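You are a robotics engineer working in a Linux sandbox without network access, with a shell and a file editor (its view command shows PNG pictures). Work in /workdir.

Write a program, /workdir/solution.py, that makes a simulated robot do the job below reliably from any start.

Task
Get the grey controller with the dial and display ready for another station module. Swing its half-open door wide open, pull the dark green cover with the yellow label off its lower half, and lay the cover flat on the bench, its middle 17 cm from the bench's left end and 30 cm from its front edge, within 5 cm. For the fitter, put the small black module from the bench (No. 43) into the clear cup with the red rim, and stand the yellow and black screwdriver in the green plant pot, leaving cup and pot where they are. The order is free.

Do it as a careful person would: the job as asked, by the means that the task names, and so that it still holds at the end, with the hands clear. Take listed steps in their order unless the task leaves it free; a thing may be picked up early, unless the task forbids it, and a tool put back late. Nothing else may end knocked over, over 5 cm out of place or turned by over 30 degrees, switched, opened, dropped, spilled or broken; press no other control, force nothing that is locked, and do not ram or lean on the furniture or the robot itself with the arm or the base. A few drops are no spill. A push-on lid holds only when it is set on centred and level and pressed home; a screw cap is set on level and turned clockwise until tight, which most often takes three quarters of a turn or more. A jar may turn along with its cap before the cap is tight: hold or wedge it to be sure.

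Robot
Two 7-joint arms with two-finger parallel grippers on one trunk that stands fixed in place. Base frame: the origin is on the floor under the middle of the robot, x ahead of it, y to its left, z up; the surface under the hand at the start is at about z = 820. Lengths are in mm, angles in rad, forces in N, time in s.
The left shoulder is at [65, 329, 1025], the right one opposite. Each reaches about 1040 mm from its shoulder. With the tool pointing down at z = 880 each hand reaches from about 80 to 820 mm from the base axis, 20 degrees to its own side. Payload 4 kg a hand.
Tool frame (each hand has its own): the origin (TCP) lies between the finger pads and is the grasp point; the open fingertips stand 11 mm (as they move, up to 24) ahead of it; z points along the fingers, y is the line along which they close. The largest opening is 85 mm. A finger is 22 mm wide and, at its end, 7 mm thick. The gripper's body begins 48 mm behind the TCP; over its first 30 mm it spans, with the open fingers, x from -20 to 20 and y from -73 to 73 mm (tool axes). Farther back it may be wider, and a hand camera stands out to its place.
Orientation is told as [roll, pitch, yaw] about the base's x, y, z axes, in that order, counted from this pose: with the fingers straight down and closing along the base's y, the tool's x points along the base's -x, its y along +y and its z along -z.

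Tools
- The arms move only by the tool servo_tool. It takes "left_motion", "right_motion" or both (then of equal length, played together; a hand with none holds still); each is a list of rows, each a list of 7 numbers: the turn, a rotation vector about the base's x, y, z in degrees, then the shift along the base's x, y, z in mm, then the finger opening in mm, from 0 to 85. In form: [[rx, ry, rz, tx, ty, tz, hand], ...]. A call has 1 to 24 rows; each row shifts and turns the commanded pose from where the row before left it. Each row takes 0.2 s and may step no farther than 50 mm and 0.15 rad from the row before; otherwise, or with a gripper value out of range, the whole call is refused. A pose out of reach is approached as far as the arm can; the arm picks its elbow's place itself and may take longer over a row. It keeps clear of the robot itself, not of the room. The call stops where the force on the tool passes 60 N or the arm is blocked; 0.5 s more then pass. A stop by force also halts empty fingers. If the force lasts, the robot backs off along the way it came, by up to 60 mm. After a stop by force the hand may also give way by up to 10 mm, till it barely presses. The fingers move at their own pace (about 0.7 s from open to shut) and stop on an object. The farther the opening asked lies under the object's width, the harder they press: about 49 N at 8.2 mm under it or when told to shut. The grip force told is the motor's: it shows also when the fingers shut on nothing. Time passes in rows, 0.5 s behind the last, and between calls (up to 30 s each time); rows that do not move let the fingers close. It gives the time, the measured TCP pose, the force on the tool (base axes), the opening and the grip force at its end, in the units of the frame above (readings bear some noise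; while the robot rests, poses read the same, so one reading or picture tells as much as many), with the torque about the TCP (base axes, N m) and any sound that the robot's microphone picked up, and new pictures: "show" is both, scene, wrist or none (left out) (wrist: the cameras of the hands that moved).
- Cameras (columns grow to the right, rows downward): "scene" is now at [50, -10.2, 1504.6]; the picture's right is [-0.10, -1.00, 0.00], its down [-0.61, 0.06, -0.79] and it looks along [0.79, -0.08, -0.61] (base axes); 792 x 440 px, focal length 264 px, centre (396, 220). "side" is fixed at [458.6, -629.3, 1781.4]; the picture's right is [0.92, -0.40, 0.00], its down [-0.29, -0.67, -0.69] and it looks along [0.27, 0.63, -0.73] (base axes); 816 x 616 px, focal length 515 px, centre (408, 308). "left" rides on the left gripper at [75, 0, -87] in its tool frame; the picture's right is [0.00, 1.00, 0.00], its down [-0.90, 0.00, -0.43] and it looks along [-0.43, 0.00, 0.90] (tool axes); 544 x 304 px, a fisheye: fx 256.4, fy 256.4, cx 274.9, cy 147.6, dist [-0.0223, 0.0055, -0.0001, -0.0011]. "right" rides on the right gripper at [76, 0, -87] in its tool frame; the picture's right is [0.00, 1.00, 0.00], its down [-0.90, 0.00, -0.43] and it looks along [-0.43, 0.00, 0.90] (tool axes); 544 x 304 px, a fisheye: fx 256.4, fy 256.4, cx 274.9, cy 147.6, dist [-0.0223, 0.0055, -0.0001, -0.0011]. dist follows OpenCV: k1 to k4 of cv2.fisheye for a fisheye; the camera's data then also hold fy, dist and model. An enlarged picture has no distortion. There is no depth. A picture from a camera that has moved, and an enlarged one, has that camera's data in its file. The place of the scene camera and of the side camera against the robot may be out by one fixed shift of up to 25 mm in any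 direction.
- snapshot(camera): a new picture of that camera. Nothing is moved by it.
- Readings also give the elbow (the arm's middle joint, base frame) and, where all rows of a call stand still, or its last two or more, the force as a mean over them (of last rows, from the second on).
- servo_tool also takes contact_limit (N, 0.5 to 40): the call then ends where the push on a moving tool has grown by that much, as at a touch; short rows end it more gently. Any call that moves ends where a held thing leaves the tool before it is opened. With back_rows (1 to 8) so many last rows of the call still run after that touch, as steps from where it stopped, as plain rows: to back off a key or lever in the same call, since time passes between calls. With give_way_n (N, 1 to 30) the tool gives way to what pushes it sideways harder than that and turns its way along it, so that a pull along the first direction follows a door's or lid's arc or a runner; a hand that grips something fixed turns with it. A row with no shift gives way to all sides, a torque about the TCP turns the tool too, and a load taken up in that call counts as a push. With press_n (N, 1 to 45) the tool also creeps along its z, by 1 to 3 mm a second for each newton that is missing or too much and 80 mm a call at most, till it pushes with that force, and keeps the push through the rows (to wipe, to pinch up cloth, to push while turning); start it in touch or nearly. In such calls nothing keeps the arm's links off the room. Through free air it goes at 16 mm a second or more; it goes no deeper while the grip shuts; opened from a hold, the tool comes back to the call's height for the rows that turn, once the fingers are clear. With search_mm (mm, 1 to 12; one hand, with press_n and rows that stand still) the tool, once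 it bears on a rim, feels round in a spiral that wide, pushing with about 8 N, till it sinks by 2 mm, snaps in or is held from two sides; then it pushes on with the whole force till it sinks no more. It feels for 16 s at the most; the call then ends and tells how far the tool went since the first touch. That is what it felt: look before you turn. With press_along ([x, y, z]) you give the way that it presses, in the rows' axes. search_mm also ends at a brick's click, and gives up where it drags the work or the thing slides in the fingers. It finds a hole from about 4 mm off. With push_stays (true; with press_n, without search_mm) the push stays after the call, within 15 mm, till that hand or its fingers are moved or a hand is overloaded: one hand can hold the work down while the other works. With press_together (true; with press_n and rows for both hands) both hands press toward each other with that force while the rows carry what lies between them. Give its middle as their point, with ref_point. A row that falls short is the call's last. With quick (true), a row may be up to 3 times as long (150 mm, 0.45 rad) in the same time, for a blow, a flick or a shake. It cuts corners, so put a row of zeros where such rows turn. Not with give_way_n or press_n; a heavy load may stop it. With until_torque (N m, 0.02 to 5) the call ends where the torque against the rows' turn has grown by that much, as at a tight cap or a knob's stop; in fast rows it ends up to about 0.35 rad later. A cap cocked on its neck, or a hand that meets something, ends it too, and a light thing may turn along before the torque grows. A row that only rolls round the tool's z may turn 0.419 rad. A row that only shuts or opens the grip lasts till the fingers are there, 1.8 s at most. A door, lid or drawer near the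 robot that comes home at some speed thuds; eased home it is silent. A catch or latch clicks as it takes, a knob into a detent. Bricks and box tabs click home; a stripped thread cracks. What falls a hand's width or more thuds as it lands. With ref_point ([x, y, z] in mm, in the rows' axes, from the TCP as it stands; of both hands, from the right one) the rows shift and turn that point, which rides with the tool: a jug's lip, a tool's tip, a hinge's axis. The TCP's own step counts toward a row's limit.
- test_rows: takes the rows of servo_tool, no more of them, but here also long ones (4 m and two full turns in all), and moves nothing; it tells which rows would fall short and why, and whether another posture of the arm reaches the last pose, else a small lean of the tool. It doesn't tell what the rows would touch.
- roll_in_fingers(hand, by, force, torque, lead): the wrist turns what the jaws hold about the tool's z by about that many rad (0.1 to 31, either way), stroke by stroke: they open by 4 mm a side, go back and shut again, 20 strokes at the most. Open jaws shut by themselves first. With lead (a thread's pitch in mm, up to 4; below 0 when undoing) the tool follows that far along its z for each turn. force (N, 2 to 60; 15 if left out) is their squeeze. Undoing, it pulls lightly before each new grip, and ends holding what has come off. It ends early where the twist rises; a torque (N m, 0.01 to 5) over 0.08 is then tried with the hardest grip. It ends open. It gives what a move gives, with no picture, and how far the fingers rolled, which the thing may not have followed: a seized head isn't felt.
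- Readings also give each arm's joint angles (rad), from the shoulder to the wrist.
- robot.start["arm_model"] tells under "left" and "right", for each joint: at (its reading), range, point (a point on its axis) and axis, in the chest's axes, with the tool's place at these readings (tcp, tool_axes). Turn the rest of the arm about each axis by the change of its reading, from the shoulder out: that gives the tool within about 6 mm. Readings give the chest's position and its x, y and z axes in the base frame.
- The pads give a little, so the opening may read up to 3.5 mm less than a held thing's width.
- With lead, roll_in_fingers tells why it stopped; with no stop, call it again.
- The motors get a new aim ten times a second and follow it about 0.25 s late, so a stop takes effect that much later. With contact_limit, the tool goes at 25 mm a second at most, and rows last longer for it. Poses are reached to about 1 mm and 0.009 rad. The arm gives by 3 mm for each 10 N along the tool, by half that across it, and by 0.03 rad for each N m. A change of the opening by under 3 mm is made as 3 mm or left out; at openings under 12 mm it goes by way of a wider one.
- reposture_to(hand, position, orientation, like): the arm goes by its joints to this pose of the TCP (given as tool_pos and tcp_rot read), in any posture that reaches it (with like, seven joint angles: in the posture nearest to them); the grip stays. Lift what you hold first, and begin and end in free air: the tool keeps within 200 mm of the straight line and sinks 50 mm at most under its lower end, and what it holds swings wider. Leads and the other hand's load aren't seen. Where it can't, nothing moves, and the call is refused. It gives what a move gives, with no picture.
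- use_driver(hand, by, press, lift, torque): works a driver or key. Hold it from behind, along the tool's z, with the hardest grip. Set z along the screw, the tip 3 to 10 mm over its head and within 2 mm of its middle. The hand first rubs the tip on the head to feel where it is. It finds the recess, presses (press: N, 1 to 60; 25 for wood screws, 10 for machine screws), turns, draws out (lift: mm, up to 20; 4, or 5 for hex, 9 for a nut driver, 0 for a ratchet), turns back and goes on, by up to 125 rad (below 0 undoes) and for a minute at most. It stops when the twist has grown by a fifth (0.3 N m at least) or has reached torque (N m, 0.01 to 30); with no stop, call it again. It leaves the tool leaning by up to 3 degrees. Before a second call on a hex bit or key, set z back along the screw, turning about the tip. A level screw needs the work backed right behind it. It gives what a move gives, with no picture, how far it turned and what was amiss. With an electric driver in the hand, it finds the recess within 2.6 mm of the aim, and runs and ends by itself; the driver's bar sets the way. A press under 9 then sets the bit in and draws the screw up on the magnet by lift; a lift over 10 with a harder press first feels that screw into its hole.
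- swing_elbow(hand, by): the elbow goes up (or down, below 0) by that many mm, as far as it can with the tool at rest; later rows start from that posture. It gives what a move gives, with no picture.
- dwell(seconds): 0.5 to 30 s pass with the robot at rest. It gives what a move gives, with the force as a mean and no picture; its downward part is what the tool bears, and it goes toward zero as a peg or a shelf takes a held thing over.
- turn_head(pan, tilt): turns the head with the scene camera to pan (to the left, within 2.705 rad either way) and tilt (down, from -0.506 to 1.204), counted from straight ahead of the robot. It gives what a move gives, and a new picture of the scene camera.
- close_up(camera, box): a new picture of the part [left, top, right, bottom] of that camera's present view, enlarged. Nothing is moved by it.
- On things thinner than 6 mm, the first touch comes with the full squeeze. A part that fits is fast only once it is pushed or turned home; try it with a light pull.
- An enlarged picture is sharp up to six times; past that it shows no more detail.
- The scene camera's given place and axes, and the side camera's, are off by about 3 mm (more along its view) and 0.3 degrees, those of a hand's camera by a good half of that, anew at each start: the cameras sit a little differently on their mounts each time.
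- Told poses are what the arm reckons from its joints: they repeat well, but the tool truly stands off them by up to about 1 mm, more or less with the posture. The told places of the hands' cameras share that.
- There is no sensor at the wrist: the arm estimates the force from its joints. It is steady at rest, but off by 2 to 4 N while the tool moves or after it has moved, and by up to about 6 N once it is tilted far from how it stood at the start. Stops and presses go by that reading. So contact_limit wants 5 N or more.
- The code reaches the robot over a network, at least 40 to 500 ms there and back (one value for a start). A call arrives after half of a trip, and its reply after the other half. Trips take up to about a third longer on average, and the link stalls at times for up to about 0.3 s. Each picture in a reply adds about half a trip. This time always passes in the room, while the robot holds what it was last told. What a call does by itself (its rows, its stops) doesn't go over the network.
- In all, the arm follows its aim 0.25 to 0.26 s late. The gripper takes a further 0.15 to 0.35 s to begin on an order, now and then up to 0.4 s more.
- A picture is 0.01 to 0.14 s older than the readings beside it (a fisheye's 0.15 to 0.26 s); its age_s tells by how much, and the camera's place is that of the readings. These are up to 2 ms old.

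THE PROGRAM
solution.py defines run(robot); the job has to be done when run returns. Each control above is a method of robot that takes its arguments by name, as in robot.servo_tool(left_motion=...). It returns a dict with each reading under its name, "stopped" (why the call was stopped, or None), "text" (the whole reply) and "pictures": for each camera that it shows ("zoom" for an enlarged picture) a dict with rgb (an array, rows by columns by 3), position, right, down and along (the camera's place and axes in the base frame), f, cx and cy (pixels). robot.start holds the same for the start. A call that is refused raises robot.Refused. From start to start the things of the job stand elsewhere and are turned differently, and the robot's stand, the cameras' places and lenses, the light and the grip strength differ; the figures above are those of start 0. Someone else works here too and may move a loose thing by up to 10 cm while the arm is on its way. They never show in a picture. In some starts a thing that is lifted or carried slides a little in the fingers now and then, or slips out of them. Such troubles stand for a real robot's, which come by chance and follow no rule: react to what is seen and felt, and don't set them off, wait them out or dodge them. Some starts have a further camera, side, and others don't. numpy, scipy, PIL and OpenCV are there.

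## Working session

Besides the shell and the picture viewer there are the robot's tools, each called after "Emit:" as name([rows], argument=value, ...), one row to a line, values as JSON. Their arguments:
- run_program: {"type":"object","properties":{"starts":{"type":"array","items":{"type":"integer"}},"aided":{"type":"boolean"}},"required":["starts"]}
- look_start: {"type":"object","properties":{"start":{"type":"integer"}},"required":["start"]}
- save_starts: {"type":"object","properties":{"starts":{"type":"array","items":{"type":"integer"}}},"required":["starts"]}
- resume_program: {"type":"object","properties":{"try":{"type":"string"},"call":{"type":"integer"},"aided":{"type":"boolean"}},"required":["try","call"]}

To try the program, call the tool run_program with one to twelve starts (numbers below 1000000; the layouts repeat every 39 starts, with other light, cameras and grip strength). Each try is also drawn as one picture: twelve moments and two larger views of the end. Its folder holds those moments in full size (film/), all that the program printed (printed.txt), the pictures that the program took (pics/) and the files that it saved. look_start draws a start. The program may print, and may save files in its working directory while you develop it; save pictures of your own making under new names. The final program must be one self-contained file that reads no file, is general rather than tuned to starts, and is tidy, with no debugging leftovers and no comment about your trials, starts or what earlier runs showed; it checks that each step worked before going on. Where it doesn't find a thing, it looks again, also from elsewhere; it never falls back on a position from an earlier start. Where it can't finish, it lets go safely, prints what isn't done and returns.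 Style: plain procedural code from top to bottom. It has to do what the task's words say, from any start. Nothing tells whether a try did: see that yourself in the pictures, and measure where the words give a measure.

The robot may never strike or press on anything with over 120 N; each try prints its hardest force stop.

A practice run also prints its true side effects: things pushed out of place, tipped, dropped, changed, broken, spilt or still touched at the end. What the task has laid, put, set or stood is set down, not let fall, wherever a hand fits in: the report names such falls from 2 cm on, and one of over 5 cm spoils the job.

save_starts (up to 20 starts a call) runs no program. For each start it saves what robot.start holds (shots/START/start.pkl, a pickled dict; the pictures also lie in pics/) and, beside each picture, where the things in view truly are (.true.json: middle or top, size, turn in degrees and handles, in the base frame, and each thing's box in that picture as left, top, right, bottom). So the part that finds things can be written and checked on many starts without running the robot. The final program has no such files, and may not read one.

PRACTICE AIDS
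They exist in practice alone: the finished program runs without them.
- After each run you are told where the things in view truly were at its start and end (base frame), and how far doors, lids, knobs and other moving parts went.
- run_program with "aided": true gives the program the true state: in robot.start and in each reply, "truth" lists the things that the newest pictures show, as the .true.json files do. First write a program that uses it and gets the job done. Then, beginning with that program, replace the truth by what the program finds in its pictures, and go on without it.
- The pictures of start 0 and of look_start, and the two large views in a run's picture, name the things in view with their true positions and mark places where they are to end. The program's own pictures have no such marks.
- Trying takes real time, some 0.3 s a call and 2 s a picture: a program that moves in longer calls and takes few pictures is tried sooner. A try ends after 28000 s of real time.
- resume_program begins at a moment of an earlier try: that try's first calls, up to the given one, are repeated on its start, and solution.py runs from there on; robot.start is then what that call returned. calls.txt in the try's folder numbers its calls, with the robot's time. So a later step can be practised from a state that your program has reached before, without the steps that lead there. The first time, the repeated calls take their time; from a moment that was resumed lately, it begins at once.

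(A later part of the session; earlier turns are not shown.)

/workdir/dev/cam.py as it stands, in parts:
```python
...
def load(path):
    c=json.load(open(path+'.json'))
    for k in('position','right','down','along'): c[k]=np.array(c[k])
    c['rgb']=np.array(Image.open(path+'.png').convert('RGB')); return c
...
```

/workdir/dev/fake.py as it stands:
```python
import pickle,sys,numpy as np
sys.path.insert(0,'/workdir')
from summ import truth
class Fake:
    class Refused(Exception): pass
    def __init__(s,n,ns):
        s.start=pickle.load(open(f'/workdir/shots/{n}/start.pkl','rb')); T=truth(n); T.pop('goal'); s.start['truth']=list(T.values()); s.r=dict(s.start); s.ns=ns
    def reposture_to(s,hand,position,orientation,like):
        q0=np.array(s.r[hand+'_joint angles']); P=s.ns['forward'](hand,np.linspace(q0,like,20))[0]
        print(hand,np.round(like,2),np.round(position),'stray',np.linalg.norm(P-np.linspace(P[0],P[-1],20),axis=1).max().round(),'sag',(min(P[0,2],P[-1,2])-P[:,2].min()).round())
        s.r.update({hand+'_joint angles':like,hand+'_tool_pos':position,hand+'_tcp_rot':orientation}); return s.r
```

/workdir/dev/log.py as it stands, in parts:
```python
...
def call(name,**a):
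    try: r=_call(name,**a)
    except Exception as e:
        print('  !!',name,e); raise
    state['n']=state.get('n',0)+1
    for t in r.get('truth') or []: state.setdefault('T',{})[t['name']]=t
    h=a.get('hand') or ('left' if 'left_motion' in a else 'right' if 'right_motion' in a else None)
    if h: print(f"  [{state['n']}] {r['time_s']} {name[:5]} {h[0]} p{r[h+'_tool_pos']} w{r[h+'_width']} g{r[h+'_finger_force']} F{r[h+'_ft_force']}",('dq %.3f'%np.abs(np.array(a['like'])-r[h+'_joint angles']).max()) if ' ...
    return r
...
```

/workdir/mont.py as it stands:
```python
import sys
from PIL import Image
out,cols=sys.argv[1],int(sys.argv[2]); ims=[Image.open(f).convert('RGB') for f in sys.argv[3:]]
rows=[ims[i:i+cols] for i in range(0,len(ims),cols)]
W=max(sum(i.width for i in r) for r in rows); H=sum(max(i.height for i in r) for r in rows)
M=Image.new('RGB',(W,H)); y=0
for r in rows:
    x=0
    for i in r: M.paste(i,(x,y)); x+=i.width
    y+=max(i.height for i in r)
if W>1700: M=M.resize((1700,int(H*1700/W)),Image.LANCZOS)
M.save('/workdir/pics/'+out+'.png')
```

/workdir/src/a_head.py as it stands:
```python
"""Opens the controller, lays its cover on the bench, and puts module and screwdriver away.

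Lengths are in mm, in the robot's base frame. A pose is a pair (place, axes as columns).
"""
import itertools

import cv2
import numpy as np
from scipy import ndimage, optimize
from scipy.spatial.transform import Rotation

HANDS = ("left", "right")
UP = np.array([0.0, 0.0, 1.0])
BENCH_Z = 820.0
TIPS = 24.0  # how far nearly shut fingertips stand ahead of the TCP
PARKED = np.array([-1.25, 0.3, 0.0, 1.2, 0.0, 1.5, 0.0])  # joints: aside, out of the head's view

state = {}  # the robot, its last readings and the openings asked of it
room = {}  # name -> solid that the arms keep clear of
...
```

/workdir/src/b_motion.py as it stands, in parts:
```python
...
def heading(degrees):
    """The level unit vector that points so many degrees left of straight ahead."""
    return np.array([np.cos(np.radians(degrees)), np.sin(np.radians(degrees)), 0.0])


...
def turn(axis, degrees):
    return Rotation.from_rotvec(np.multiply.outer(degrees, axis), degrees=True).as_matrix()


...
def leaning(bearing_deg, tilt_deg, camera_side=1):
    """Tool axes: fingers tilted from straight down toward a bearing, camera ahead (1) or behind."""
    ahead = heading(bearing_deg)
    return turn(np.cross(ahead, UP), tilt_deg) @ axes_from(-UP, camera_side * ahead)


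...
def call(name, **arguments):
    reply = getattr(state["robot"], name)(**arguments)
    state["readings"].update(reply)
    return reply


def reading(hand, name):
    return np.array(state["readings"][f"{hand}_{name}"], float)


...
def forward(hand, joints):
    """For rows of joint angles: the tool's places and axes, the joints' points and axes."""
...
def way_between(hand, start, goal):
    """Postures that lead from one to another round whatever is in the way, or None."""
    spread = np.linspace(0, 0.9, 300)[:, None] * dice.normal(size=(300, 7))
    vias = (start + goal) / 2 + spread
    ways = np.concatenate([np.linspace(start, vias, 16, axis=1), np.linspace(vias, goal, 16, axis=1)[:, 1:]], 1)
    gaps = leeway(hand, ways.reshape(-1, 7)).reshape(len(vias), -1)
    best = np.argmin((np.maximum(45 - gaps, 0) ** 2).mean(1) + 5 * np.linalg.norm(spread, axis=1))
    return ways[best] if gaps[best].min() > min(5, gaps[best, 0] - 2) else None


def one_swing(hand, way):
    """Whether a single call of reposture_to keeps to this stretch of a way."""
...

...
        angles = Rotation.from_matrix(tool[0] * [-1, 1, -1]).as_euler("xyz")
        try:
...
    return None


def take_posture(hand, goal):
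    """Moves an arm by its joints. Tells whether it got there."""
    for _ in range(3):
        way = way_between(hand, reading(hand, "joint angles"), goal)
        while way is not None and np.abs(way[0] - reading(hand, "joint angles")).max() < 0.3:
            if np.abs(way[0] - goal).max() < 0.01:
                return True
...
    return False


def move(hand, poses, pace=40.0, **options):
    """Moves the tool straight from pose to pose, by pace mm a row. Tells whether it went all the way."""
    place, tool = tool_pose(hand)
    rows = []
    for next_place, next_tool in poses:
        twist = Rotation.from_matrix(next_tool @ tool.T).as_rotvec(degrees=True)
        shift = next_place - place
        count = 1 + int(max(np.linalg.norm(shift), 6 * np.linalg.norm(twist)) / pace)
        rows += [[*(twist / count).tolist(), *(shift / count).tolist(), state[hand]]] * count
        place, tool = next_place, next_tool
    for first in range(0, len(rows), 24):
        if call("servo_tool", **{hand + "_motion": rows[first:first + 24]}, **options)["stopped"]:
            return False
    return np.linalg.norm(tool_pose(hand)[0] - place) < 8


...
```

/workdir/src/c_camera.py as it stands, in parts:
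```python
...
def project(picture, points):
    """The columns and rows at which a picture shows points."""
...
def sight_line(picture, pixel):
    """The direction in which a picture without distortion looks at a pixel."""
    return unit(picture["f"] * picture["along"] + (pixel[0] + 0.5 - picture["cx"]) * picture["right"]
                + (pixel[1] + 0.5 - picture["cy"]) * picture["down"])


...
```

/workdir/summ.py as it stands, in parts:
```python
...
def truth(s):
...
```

```bash
cd /workdir
python3 - <<'E'
s=open('src/b_motion.py').read()
a=s.index('def take_posture'); b=s.index('def move(')
s=s[:a]+'''def swing_along(hand, way):
    """Moves an arm as far along a way as one call will take it. Gives the rest of the way, or None."""
    stops = [i for i in range(1, len(way)) if one_swing(hand, way[:i + 1])] or [1]
    while stops:
        rest = way[stops[-1]:]
        place, tool = forward(hand, rest[:1])[:2]
        angles = Rotation.from_matrix(tool[0] * [-1, 1, -1]).as_euler("xyz")
        try:
            reply = call("reposture_to", hand=hand, position=place[0].tolist(),
                         orientation=angles.tolist(), like=rest[0].tolist())
            return None if reply["stopped"] else rest
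        except state["robot"].Refused:
            stops = stops[:len(stops) // 2]
    return None


def take_posture(hand, goal):
    """Moves an arm by its joints. Tells whether it got there."""
    for _ in range(3):
        way = way_between(hand, reading(hand, "joint angles"), goal)
        while way is not None and np.abs(way[0] - reading(hand, "joint angles")).max() < 0.3:
            if np.abs(way[0] - goal).max() < 0.01:
                return True
            way = swing_along(hand, way)
    return False


'''+s[b:]
s=s.replace('np.random.default_rng(0).normal(size=(300, 7))','dice.normal(size=(300, 7))')
open('src/b_motion.py','w').write(s)
open('src/a_head.py','a').write('dice = np.random.default_rng(0)\n')
E
cat src/a_head.py src/b_motion.py src/c_camera.py dev/log.py dev/t1.py dev/r3.py > solution.py; sed -i 's/^    if h: print/    if h and (r["stopped"] or ("like" in a and np.abs(np.array(a["like"])-r[h+"_joint angles"]).max()>.2)): print/' solution.py
```

```text
(no output)
```

Emit:
run_program(starts=[1,6,9,18,31], aided=true)

```text
start 1: the program crashed; ended at 42 s after 19 calls; force stops 0; side effects: none; picture: runs/008_start1/film.png
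truly, at the start (base frame, mm): controller door middle [725.0, 99.0, 1277.0], turned to 80.0 degrees (shut 0.0, open 165.0); terminal cover middle [874.0, -80.0, 1224.0], turned -90.0 degrees; bench top top [565.0, -530.0, 820.0], turned -90.0 degrees; station module middle [613.0, 25.0, 837.0], turned -82.0 degrees; catch cup middle [596.0, 135.0, 868.0], turned 45.0 degrees; flat screwdriver middle [306.0, -97.0, 835.0], turned 21.0 degrees; plastic plant pot middle [430.0, -283.0, 880.0], turned 85.0 degrees; door latch middle [603.0, 84.0, 1258.0], turned to 0.0 degrees (shut 90.0, open 0.0); block battery middle [616.0, -299.0, 828.0], turned -70.0 degrees; sponge middle [330.0, -650.0, 836.0]
truly, at the end (base frame, mm): controller door middle [725.0, 99.0, 1277.0], turned to 80.0 degrees (shut 0.0, open 165.0); terminal cover middle [874.0, -80.0, 1224.0], turned -90.0 degrees; bench top top [565.0, -530.0, 820.0], turned -90.0 degrees; station module middle [613.0, 25.0, 837.0], turned -82.0 degrees; catch cup middle [596.0, 135.0, 868.0], turned 45.0 degrees; flat screwdriver middle [306.0, -97.0, 835.0], turned 21.0 degrees; plastic plant pot middle [430.0, -283.0, 880.0], turned 85.0 degrees; insulating tape middle [300.0, -850.0, 829.0], turned -90.0 degrees; sponge middle [330.0, -650.0, 836.0]; pipe offcut middle [500.0, -810.0, 828.0], turned -60.0 degrees; cross screwdriver middle [270.0, -1100.0, 835.0], turned -90.0 degrees; barbed elbow middle [487.0, -952.0, 831.0], turned -90.0 degrees
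truly, parts that move: controller door turns from 0 (shut) to 165 (open) degrees: 80 at the start, 80 to 80 on the way, 80 at the end; door latch turns from 90 (shut) to 0 (open) degrees: 0 at the start, 0 to 0 on the way, 0 at the end; station three bleed lever turns from 0 (shut) to 90 (open) degrees: 0 at the start, 0 to 0 on the way, 0 at the end; station one bleed lever turns from 0 (shut) to 90 (open) degrees: 0 at the start, 0 to 0 on the way, 0 at the end; station five bleed lever turns from 0 (shut) to 90 (open) degrees: 0 at the start, 0 to 0 on the way, 0 at the end; sprinkler riser with the green nozzle slides from 0 (shut) to 45 (open) mm: -0 at the start, -0 to -0 on the way, -0 at the end; drip timer door turns from 0 (shut) to 115 (open) degrees: 0 at the start, 0 to 0 on the way, 0 at the end; controller dial turns from 0 (shut) to 315 (open) degrees: 0 at the start, 0 to 0 on the way, 0 at the end
  !! reposture_to it found no way there; nothing moved
None 0.02942943572998047
Traceback (most recent call last):
  File "solution.py", line 364, in run
    door(piv)
    ~~~~^^^^^
  File "solution.py", line 347, in door
    h=c[1]; grip(h,0); print(take_posture(h,c[2]))
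      ~^^^
TypeError: 'NoneType' object is not subscriptable

start 6: the program crashed; ended at 123 s after 48 calls; force stops 0; side effects: none; picture: runs/008_start6/film.png
truly, at the start (base frame, mm): controller door middle [725.0, 199.0, 1277.0], turned to 80.0 degrees (shut 0.0, open 165.0); terminal cover middle [874.0, 20.0, 1224.0], turned -90.0 degrees; bench top top [565.0, -430.0, 820.0], turned -90.0 degrees; station module middle [613.0, 125.0, 837.0], turned -82.0 degrees; catch cup middle [628.0, -92.0, 868.0], turned -144.0 degrees; flat screwdriver middle [295.0, 174.0, 835.0], turned 37.0 degrees; plastic plant pot middle [463.0, -142.0, 880.0], turned -113.0 degrees; door latch middle [603.0, 184.0, 1258.0], turned to 0.0 degrees (shut 90.0, open 0.0); sponge middle [330.0, -550.0, 836.0]; block battery middle [616.0, -199.0, 828.0], turned -70.0 degrees; catch cup middle [655.0, -560.0, 868.0], turned -90.0 degrees
truly, at the end (base frame, mm): controller door middle [833.0, 355.0, 1277.0], turned to 157.7 degrees (shut 0.0, open 165.0); terminal cover middle [874.0, 20.0, 1224.0], turned -90.0 degrees; bench top top [565.0, -430.0, 820.0], turned -90.0 degrees; station module middle [613.0, 125.0, 837.0], turned -82.0 degrees; catch cup middle [628.0, -92.0, 868.0], turned -144.0 degrees; flat screwdriver middle [295.0, 174.0, 835.0], turned 37.0 degrees; plastic plant pot middle [463.0, -142.0, 880.0], turned -113.0 degrees; block battery middle [616.0, -199.0, 828.0], turned -70.0 degrees; drip timer door middle [879.0, -186.0, 1007.0], turned to 0.0 degrees (shut 0.0, open 115.0); power switch middle [904.0, 36.0, 876.0], turned to -11.0 degrees (shut -11.0, open 11.0); controller plug middle [894.0, 94.0, 876.0], turned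 -90.0 degrees; sensor cord middle [931.0, -163.0, 1197.0]; power cord middle [897.0, 185.0, 917.0]; controller dial middle [874.0, -30.0, 1334.0], turned to 0.0 degrees (shut 0.0, open 315.0); program slider middle [876.0, 83.0, 1291.0], slid to 0.0 (shut 0.0, open 20.0); controller start button middle [878.0, 36.0, 1324.0], slid to -0.0 (shut 0.0, open 2.0)
truly, parts that move: controller door turns from 0 (shut) to 165 (open) degrees: 80 at the start, 80 to 157.7 on the way, 157.7 at the end; door latch turns from 90 (shut) to 0 (open) degrees: 0 at the start, 0 to 0 on the way, 0 at the end; station three bleed lever turns from 0 (shut) to 90 (open) degrees: 0 at the start, 0 to 0 on the way, 0 at the end; station one bleed lever turns from 0 (shut) to 90 (open) degrees: 0 at the start, 0 to 0 on the way, 0 at the end; station five bleed lever turns from 0 (shut) to 90 (open) degrees: 0 at the start, 0 to 0 on the way, 0 at the end; sprinkler riser with the green nozzle slides from 0 (shut) to 45 (open) mm: -0 at the start, -0 to -0 on the way, -0 at the end; drip timer door turns from 0 (shut) to 115 (open) degrees: 0 at the start, 0 to 0 on the way, 0 at the end; controller dial turns from 0 (shut) to 315 (open) degrees: 0 at the start, 0 to 0 on the way, 0 at the end
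  !! reposture_to it found no way there; nothing moved
(np.int64(0), 'left', array([ 1.04,  0.4 , -0.13,  1.44, -1.55, -1.69,  2.87])) 0.08109259605407715
True
Traceback (most recent call last):
  File "solution.py", line 375, in run
    if c[1]!=h: take_posture(h,PARKED)
       ~^^^
TypeError: 'NoneType' object is not subscriptable

start 9: the program ran to its end; ended at 151 s after 65 calls; force stops 0; side effects: none; picture: runs/008_start9/film.png
truly, at the start (base frame, mm): controller door middle [775.0, 199.0, 1277.0], turned to 80.0 degrees (shut 0.0, open 165.0); terminal cover middle [924.0, 20.0, 1224.0], turned -90.0 degrees; bench top top [615.0, -430.0, 820.0], turned -90.0 degrees; station module middle [663.0, 125.0, 837.0], turned -82.0 degrees; catch cup middle [632.0, -105.0, 868.0], turned 173.0 degrees; flat screwdriver middle [402.0, 225.0, 835.0], turned 46.0 degrees; plastic plant pot middle [499.0, -373.0, 880.0], turned 167.0 degrees; door latch middle [653.0, 184.0, 1258.0], turned to 0.0 degrees (shut 90.0, open 0.0); sponge middle [380.0, -550.0, 836.0]; block battery middle [666.0, -199.0, 828.0], turned -70.0 degrees
truly, at the end (base frame, mm): controller door middle [883.0, 355.0, 1277.0], turned to 157.7 degrees (shut 0.0, open 165.0); terminal cover middle [924.0, 20.0, 1224.0], turned -90.0 degrees; bench top top [615.0, -430.0, 820.0], turned -90.0 degrees; station module middle [663.0, 125.0, 837.0], turned -82.0 degrees; catch cup middle [632.0, -105.0, 868.0], turned 173.0 degrees; flat screwdriver middle [402.0, 225.0, 835.0], turned 46.0 degrees; plastic plant pot middle [499.0, -373.0, 880.0], turned 167.0 degrees
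truly, parts that move: controller door turns from 0 (shut) to 165 (open) degrees: 80 at the start, 80 to 157.7 on the way, 157.7 at the end; door latch turns from 90 (shut) to 0 (open) degrees: 0 at the start, 0 to 0 on the way, 0 at the end; station three bleed lever turns from 0 (shut) to 90 (open) degrees: 0 at the start, 0 to 0 on the way, 0 at the end; station one bleed lever turns from 0 (shut) to 90 (open) degrees: 0 at the start, 0 to 0 on the way, 0 at the end; station five bleed lever turns from 0 (shut) to 90 (open) degrees: 0 at the start, 0 to 0 on the way, 0 at the end; sprinkler riser with the green nozzle slides from 0 (shut) to 45 (open) mm: -0 at the start, -0 to -0 on the way, -0 at the end; drip timer door turns from 0 (shut) to 115 (open) degrees: 0 at the start, 0 to 0 on the way, 0 at the end; controller dial turns from 0 (shut) to 315 (open) degrees: 0 at the start, 0 to 0 on the way, 0 at the end
  !! reposture_to it found no way there; nothing moved
(np.int64(0), 'left', array([ 1.06,  0.45,  0.05,  1.36, -1.59, -1.54,  2.9 ])) 0.07089543342590332
  [26] 65.1 repos l p[646.1, 497.7, 1535.7] w0.0 g28.8 F[3.8, 1.0, -0.5] dq 0.216  
  [27] 67.7 repos l p[647.6, 444.9, 1585.2] w0.0 g29.1 F[3.5, 0.0, -0.5] dq 0.281  
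  [28] 69.8 repos l p[636.9, 394.0, 1635.6] w0.0 g29.5 F[3.6, 1.2, -0.9] dq 0.339  
  [34] 80.1 repos l p[658.5, 260.0, 1684.9] w0.0 g30.0 F[4.8, 0.0, -1.2] dq 0.214  
  [35] 82.6 repos l p[658.7, 241.2, 1690.0] w0.0 g29.5 F[4.5, -0.8, -1.8] dq 0.244  
True

start 18: the program ran to its end; ended at 104 s after 55 calls; force stops 0; side effects: none; picture: runs/008_start18/film.png
truly, at the start (base frame, mm): controller door middle [775.0, 299.0, 1277.0], turned to 80.0 degrees (shut 0.0, open 165.0); terminal cover middle [924.0, 120.0, 1224.0], turned -90.0 degrees; bench top top [615.0, -330.0, 820.0], turned -90.0 degrees; station module middle [663.0, 225.0, 837.0], turned -82.0 degrees; catch cup middle [687.0, 110.0, 868.0], turned 45.0 degrees; flat screwdriver middle [352.0, 323.0, 835.0], turned -142.0 degrees; plastic plant pot middle [562.0, -378.0, 880.0], turned 85.0 degrees; door latch middle [653.0, 284.0, 1258.0], turned to 0.0 degrees (shut 90.0, open 0.0); sponge middle [380.0, -450.0, 836.0]; insulating tape middle [350.0, -650.0, 829.0], turned -90.0 degrees; catch cup middle [705.0, -460.0, 868.0], turned -90.0 degrees; pipe offcut middle [550.0, -610.0, 828.0], turned -60.0 degrees
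truly, at the end (base frame, mm): controller door middle [883.0, 455.0, 1277.0], turned to 157.9 degrees (shut 0.0, open 165.0); terminal cover middle [924.0, 120.0, 1224.0], turned -90.0 degrees; bench top top [615.0, -330.0, 820.0], turned -90.0 degrees; station module middle [663.0, 225.0, 837.0], turned -82.0 degrees; catch cup middle [687.0, 110.0, 868.0], turned 45.0 degrees; flat screwdriver middle [352.0, 323.0, 835.0], turned -142.0 degrees; plastic plant pot middle [562.0, -378.0, 880.0], turned 85.0 degrees; cross screwdriver middle [320.0, -900.0, 835.0], turned -90.0 degrees; insulating tape middle [350.0, -650.0, 829.0], turned -90.0 degrees; barbed tee middle [537.0, -818.0, 831.0], turned -90.0 degrees; barbed elbow middle [537.0, -752.0, 831.0], turned -90.0 degrees
truly, parts that move: controller door turns from 0 (shut) to 165 (open) degrees: 80 at the start, 80 to 157.9 on the way, 157.9 at the end; door latch turns from 90 (shut) to 0 (open) degrees: 0 at the start, 0 to 0 on the way, 0 at the end; station three bleed lever turns from 0 (shut) to 90 (open) degrees: 0 at the start, 0 to 0 on the way, 0 at the end; station five bleed lever turns from 0 (shut) to 90 (open) degrees: 0 at the start, 0 to 0 on the way, 0 at the end; station one diaphragm stem slides from 0 (shut) to 6 (open) mm: -0 at the start, -0 to -0 on the way, -0 at the end; station one bleed lever turns from 0 (shut) to 90 (open) degrees: 0 at the start, 0 to 0 on the way, 0 at the end; sprinkler riser with the green nozzle slides from 0 (shut) to 45 (open) mm: -0 at the start, -0 to -0 on the way, -0 at the end; drip timer door turns from 0 (shut) to 115 (open) degrees: 0 at the start, 0 to 0 on the way, 0 at the end
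  !! reposture_to it found no way there; nothing moved
(np.int64(0), 'left', array([ 1.07,  0.26,  0.21,  1.65, -1.56, -1.38,  2.81])) 0.07268762588500977
  [27] 55.4 repos l p[634.7, 409.8, 1542.7] w0.0 g32.7 F[0.0, -1.8, 0.3] dq 0.242  
True

start 31: the program ran to its end; ended at 142 s after 66 calls; force stops 0; side effects: none; picture: runs/008_start31/film.png
truly, at the start (base frame, mm): controller door middle [775.0, 199.0, 1277.0], turned to 80.0 degrees (shut 0.0, open 165.0); terminal cover middle [924.0, 20.0, 1224.0], turned -90.0 degrees; bench top top [615.0, -430.0, 820.0], turned -90.0 degrees; station module middle [663.0, 125.0, 837.0], turned -82.0 degrees; catch cup middle [743.0, -11.0, 868.0], turned 77.0 degrees; flat screwdriver middle [307.0, -225.0, 835.0], turned 112.0 degrees; plastic plant pot middle [534.0, -65.0, 880.0], turned 87.0 degrees; door latch middle [653.0, 184.0, 1258.0], turned to 0.0 degrees (shut 90.0, open 0.0); sponge middle [380.0, -550.0, 836.0]; block battery middle [666.0, -199.0, 828.0], turned -70.0 degrees
truly, at the end (base frame, mm): controller door middle [883.0, 355.0, 1277.0], turned to 157.8 degrees (shut 0.0, open 165.0); terminal cover middle [924.0, 20.0, 1224.0], turned -90.0 degrees; bench top top [615.0, -430.0, 820.0], turned -90.0 degrees; station module middle [663.0, 125.0, 837.0], turned -82.0 degrees; catch cup middle [743.0, -11.0, 868.0], turned 77.0 degrees; flat screwdriver middle [307.0, -225.0, 835.0], turned 112.0 degrees; plastic plant pot middle [534.0, -65.0, 880.0], turned 87.0 degrees; block battery middle [666.0, -199.0, 828.0], turned -70.0 degrees; catch cup middle [705.0, -560.0, 868.0], turned -90.0 degrees
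truly, parts that move: controller door turns from 0 (shut) to 165 (open) degrees: 80 at the start, 80 to 157.8 on the way, 157.8 at the end; door latch turns from 90 (shut) to 0 (open) degrees: 0 at the start, 0 to 0 on the way, 0 at the end; station three bleed lever turns from 0 (shut) to 90 (open) degrees: 0 at the start, 0 to 0 on the way, 0 at the end; station one bleed lever turns from 0 (shut) to 90 (open) degrees: 0 at the start, 0 to 0 on the way, 0 at the end; station five bleed lever turns from 0 (shut) to 90 (open) degrees: 0 at the start, 0 to 0 on the way, 0 at the end; sprinkler riser with the green nozzle slides from 0 (shut) to 45 (open) mm: -0 at the start, -0 to -0 on the way, -0 at the end; drip timer door turns from 0 (shut) to 115 (open) degrees: 0 at the start, 0 to 0 on the way, 0 at the end; rain bypass switch slides from 0 (shut) to 13 (open) mm: -0 at the start, -0 to -0 on the way, -0 at the end
  !! reposture_to it found no way there; nothing moved
(np.int64(0), 'left', array([ 1.06,  0.45,  0.05,  1.36, -1.59, -1.54,  2.9 ])) 0.08674383163452148
  [28] 62.6 repos l p[646.0, 442.8, 1585.8] w0.0 g29.5 F[1.1, 0.4, -1.8] dq 0.224  
  [29] 64.5 repos l p[636.7, 392.1, 1635.6] w0.0 g29.7 F[1.4, 0.9, -0.9] dq 0.287  
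  [30] 67.3 repos l p[617.3, 346.6, 1683.6] w0.0 g29.6 F[1.3, 1.4, -1.5] dq 0.359  
True
```

```bash
cd /workdir
python3 - <<'E'
import pickle,numpy as np,glob
from PIL import Image
print(glob.glob('/workdir/runs/008*/**/data.pkl',recursive=True))
D={s:pickle.load(open(f'/workdir/runs/008_start{s}/data.pkl','rb')) for s in (9,18,31)}
for s in D:
    for k,v in D[s].items():
        if k not in 'TG': Image.fromarray(v['rgb']).save(f'/tmp/{s}_{k.replace(" ","")}.png')
E
cd /tmp; python3 /workdir/mont.py m1 2 9_bench.png 18_bench.png 31_wall2z.png 9_wallz.png;  python3 /workdir/mont.py m2 3 9_modz.png 18_cupz.png 31_sdz.png 9_look.png 18_look.png 31_sd.png
```

```text
['/workdir/runs/008_start31/data.pkl', '/workdir/runs/008_start18/data.pkl', '/workdir/runs/008_start9/data.pkl']
```

View /workdir/pics/m1.png

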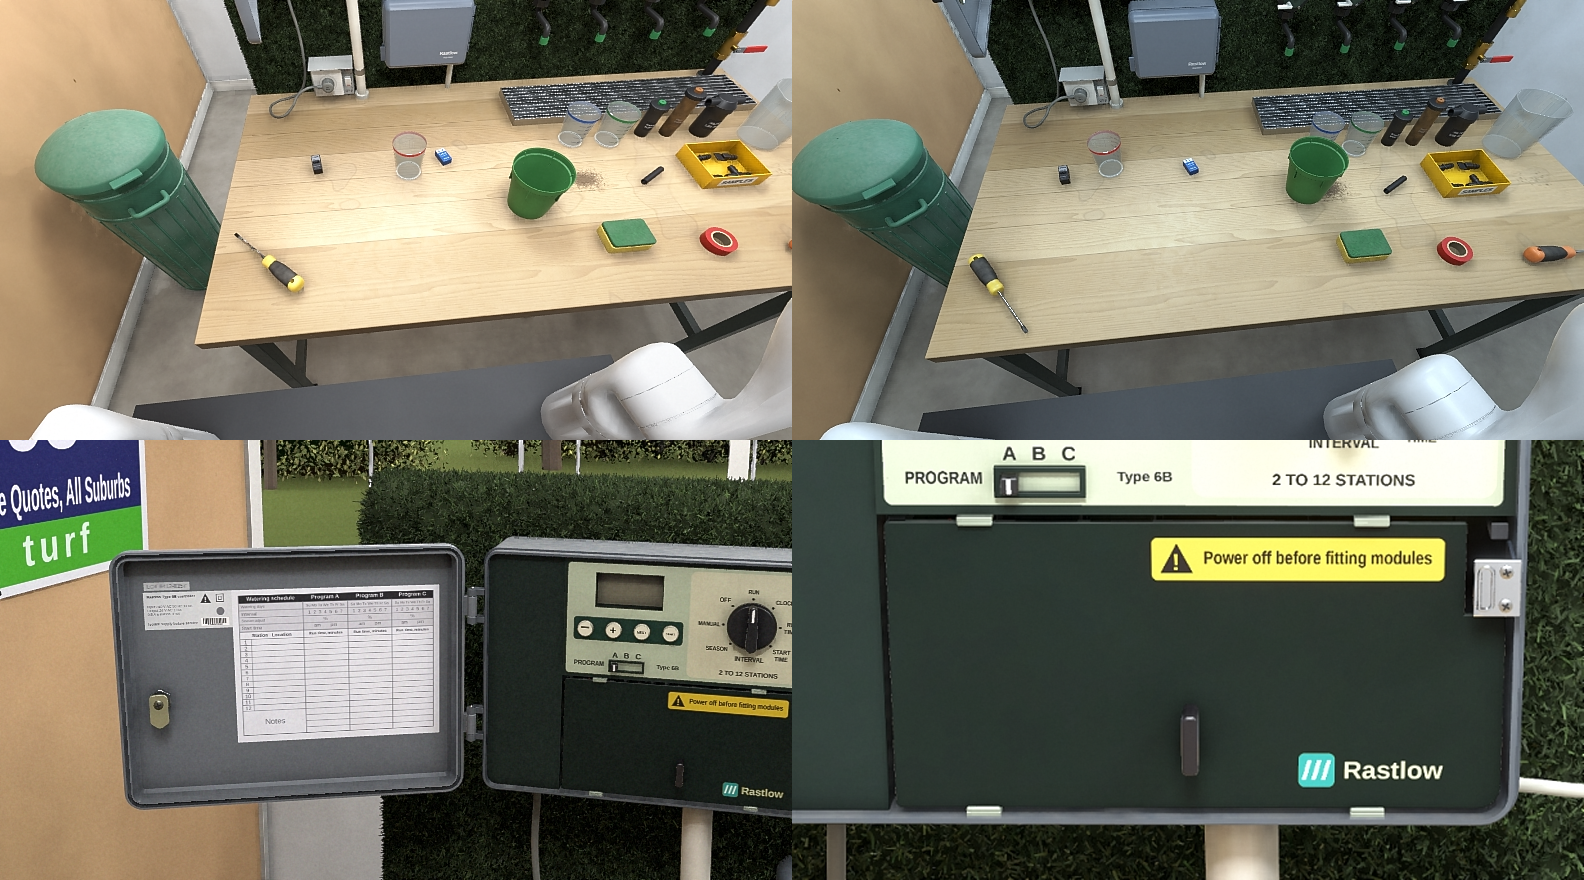

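View /workdir/pics/m2.png

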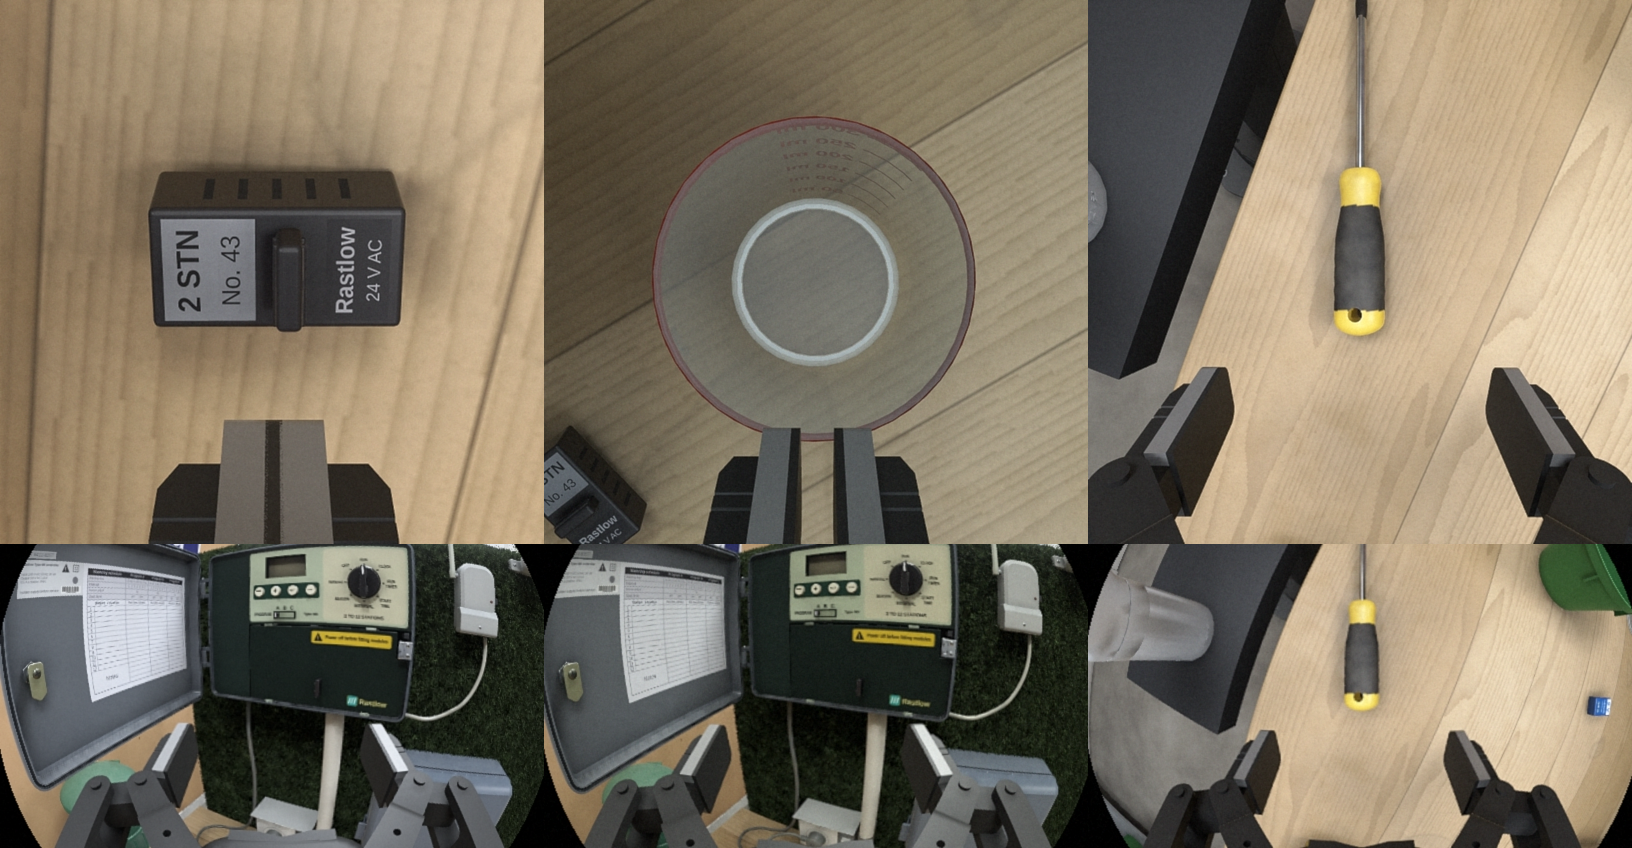

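```bash
cd /workdir; cat > dev/dat.py <<'E'
import pickle,sys,numpy as np
from PIL import Image
sys.path.insert(0,'/workdir')
import glob
for f in sorted(glob.glob('/workdir/src/*.py')): exec(compile(open(f).read(),f,'exec'))
np.set_printoptions(precision=1,suppress=True,linewidth=200)
D={s:pickle.load(open(f'/workdir/runs/008_start{s}/data.pkl','rb')) for s in (9,18,31)}
def onplane(p,uv,P,n):
    d=sight_line(p,uv); return p['position']+d*((P-p['position'])@n)/(d@n)
E
cd dev; python3 - <<'E'
from dat import *
def blobs(m):
    n,L,st,c=cv2.connectedComponentsWithStats(m.astype(np.uint8)); i=1+st[1:,4].argmax(); return cv2.convexHull(np.argwhere(L==i)[:,::-1].astype(np.int32))[:,0]
for s,d in D.items():
    cov=d['G']+[390,-150,403.5]
    for k in('lookz','wallz'):
        p=d[k]; f=cv2.GaussianBlur(p['rgb'].astype(float),(0,0),.8); R,G,B=f.transpose(2,0,1)
        y=np.minimum(R,G)-1.5*B; t=np.minimum(G,B)-1.2*R
        o=[]
        for m in (y>np.percentile(y,99.5)/2,cv2.morphologyEx((t>np.percentile(t,99.95)/2).astype(np.uint8),cv2.MORPH_CLOSE,np.ones((5,5)))):
            P=np.array([onplane(p,uv,cov,np.array([1,0,0])) for uv in blobs(m)])-cov; o+=[((P.min(0)+P.max(0))/2)[1:],np.ptp(P,axis=0)[1:]]
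        print(s,k,*o)
d=D[31]; piv=np.array(d['T']['controller door']['pivot']); a=157.8
for uv in [(237,150),(440,144),(439,294),(238,302),(112,115),(128,365),(159,265)]:
    P=onplane(d['wall2z'],uv,piv+14*heading(-180-a),heading(-180-a))-piv; print('paper',(P@heading(-90-a)).round(),P[2].round())
print('hinge',onplane(d['wall2z'],(472,165),piv,np.array([1,0,0]))-piv,'logo',onplane(d['wall2z'],(730,350),piv+4,np.array([1,0,0]))-(d['G']+[390,-150,403.5]))
d=D[31]; sd=d['T']['flat screwdriver']; c=np.array(sd['centre']); A=turn(UP,sd['yaw'])
for uv in [(1360,335),(1335,310),(1385,310),(1334,250),(1385,250),(1342,205),(1380,205),(1339,180),(1381,180),(1361,167),(1356,100),(1366,100),(1361,0)]: print('sd',(onplane(d['sdz'],(uv[0]-1088,uv[1]),c,UP)-c)@A)
d=D[9]; m=d['T']['station module']; c=np.array(m['centre']); M=leaning(m['yaw']+90,10)*[1,-1,-1]
for uv,h in [((149,209),9.5),((405,208),9.5),((154,326),9.5),((401,326),9.5),((161,219),9.5),((255,219),9.5),((255,321),9.5),((277,243),18),((303,331),18),((160,171),-13),((397,171),-13)]: print('mod',(onplane(d['modz'],uv,c+h*M[:,2],M[:,2])-c)@M)
def px(p,u,v,r=1): return p['rgb'][v-r:v+r+1,u-r:u+r+1].reshape(-1,3).mean(0)
p=D[9]['modz']; print('mod',[px(p,*x) for x in[(100,100),(280,350),(420,270),(260,190),(315,260),(215,300)]])
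p=D[18]['cupz']; print('cup',[px(p,u,278,0) for u in range(104,122,2)],px(p,50,278),px(p,194,282))
p=D[31]['sdz']; print('sd',[px(p,*x) for x in[(400,200),(272,185),(272,260),(272,328),(273,100)]])
from summ import truth
for s in range(0,40,3):
    st=pickle.load(open(f'/workdir/shots/{s}/start.pkl','rb')); T=truth(s); o=[]
    for k in('scene','right'):
        p=st['pictures'][k]
        for P in ([*(T['goal']+[-40,-150]),820],T['plastic plant pot']['centre']):
            u,v=project(p,np.array(P)).astype(int); o.append(px(p,u,min(v,300 if k=='right' else 430)).astype(int))
    print(s,*o)
E
```

```text
9 lookz [-37.7  40.9] [99.3 15.3] [-44.5 -36.2] [12.5 12.6]
9 wallz [-33.7  40.2] [98.6 14.9] [-40.4 -36.3] [11.8 11.9]
18 lookz [-37.1  43.7] [101.2  15.5] [-44.2 -34.6] [12.8 12.8]
18 wallz [-14.8  36.9] [100.9  15.2] [-21.9 -41. ] [12.6 12.3]
31 lookz [-35.   37.6] [100.1  15.3] [-41.9 -39.9] [12.7 12.8]
31 wallz [-21.2  39.7] [99.2 15.6] [-27.6 -37.2] [12.1 11.9]
paper 213.0 77.0
paper 38.0 76.0
paper 40.0 -64.0
paper 219.0 -61.0
paper 313.0 110.0
paper 316.0 -113.0
paper 284.0 -23.0
hinge [ 0.  11.9 57.8] logo [  0.  -27.2 -39.8]
sd [-110.5    1.1    0. ]
sd [-94.   17.4   0. ]
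sd [-94.  -15.1   0. ]
sd [-55.4  17.7   0. ]
sd [-55.5 -14.9   0. ]
sd [-27.3  12.4   0. ]
sd [-27.3 -11.6   0. ]
sd [-11.9  14.2   0. ]
sd [-11.9 -12.2   0. ]
sd [-4.   0.4  0. ]
sd [36.   3.5  0. ]
sd [36.  -2.7  0. ]
sd [93.3  0.3  0. ]
mod [ 20.8 -12.4   9.5]
mod [-21.5 -12.6   9.5]
mod [21.   9.1  9.5]
mod [-21.9   9.1   9.5]
mod [ 18.9 -10.7   9.5]
mod [  3.3 -10.6   9.5]
mod [3.5 8.1 9.5]
mod [-0.4 -9.7 18. ]
mod [-4.7  5.9 18. ]
mod [ 21.2 -11.8 -13. ]
mod [-22.4 -11.8 -13. ]
mod [array([162.1, 141.6, 112.2]), array([140.9, 119.3,  91.7]), array([156.2, 135.9, 107.4]), array([60.1, 51.7, 41.7]), array([51.3, 49.3, 51. ]), array([122.3, 123.8, 128.9])]
cup [array([80., 70., 53.]), array([83., 71., 54.]), array([77., 43., 33.]), array([110.,  86.,  83.]), array([103.,  89.,  85.]), array([105.,  87.,  89.]), array([104.,  91.,  86.]), array([99., 97., 89.]), array([100., 100.,  92.])] [82.4 71.7 54.6] [162.4 173.1 174.6]
sd [array([204.8, 180.6, 147.1]), array([251.7, 238.2, 161.1]), array([96.8, 96.6, 95.4]), array([253.7, 238.2, 128.3]), array([131.4, 128.4, 129.1])]
0 [218 190 150] [26 60 27] [244 223 181] [38 77 43]
3 [202 183 155] [20 50 23] [241 225 161] [45 86 46]
6 [181 162 136] [23 58 28] [189 165 130] [47 89 50]
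9 [254 244 211] [36 77 38] [235 224 191] [45 88 50]
12 [234 204 162] [55 98 56] [ 53 113  65] [ 71 133  86]
15 [217 191 154] [32 30 19] [216 191 151] [47 39 30]
18 [204 197 169] [27 68 36] [218 196 153] [38 79 41]
21 [218 195 162] [52 81 48] [211 197 167] [16 46 22]
24 [241 220 185] [23 58 26] [254 234 191] [32 65 33]
27 [252 227 186] [35 77 37] [253 253 212] [ 57 103  59]
30 [188 166 132] [39 75 41] [50 91 51] [ 57 100  58]
33 [188 167 135] [37 73 42] [190 172 139] [ 56 104  63]
36 [234 214 182] [56 98 57] [252 226 189] [ 52 100  58]
39 [223 202 168] [24 60 28] [220 196 163] [37 73 43]
```

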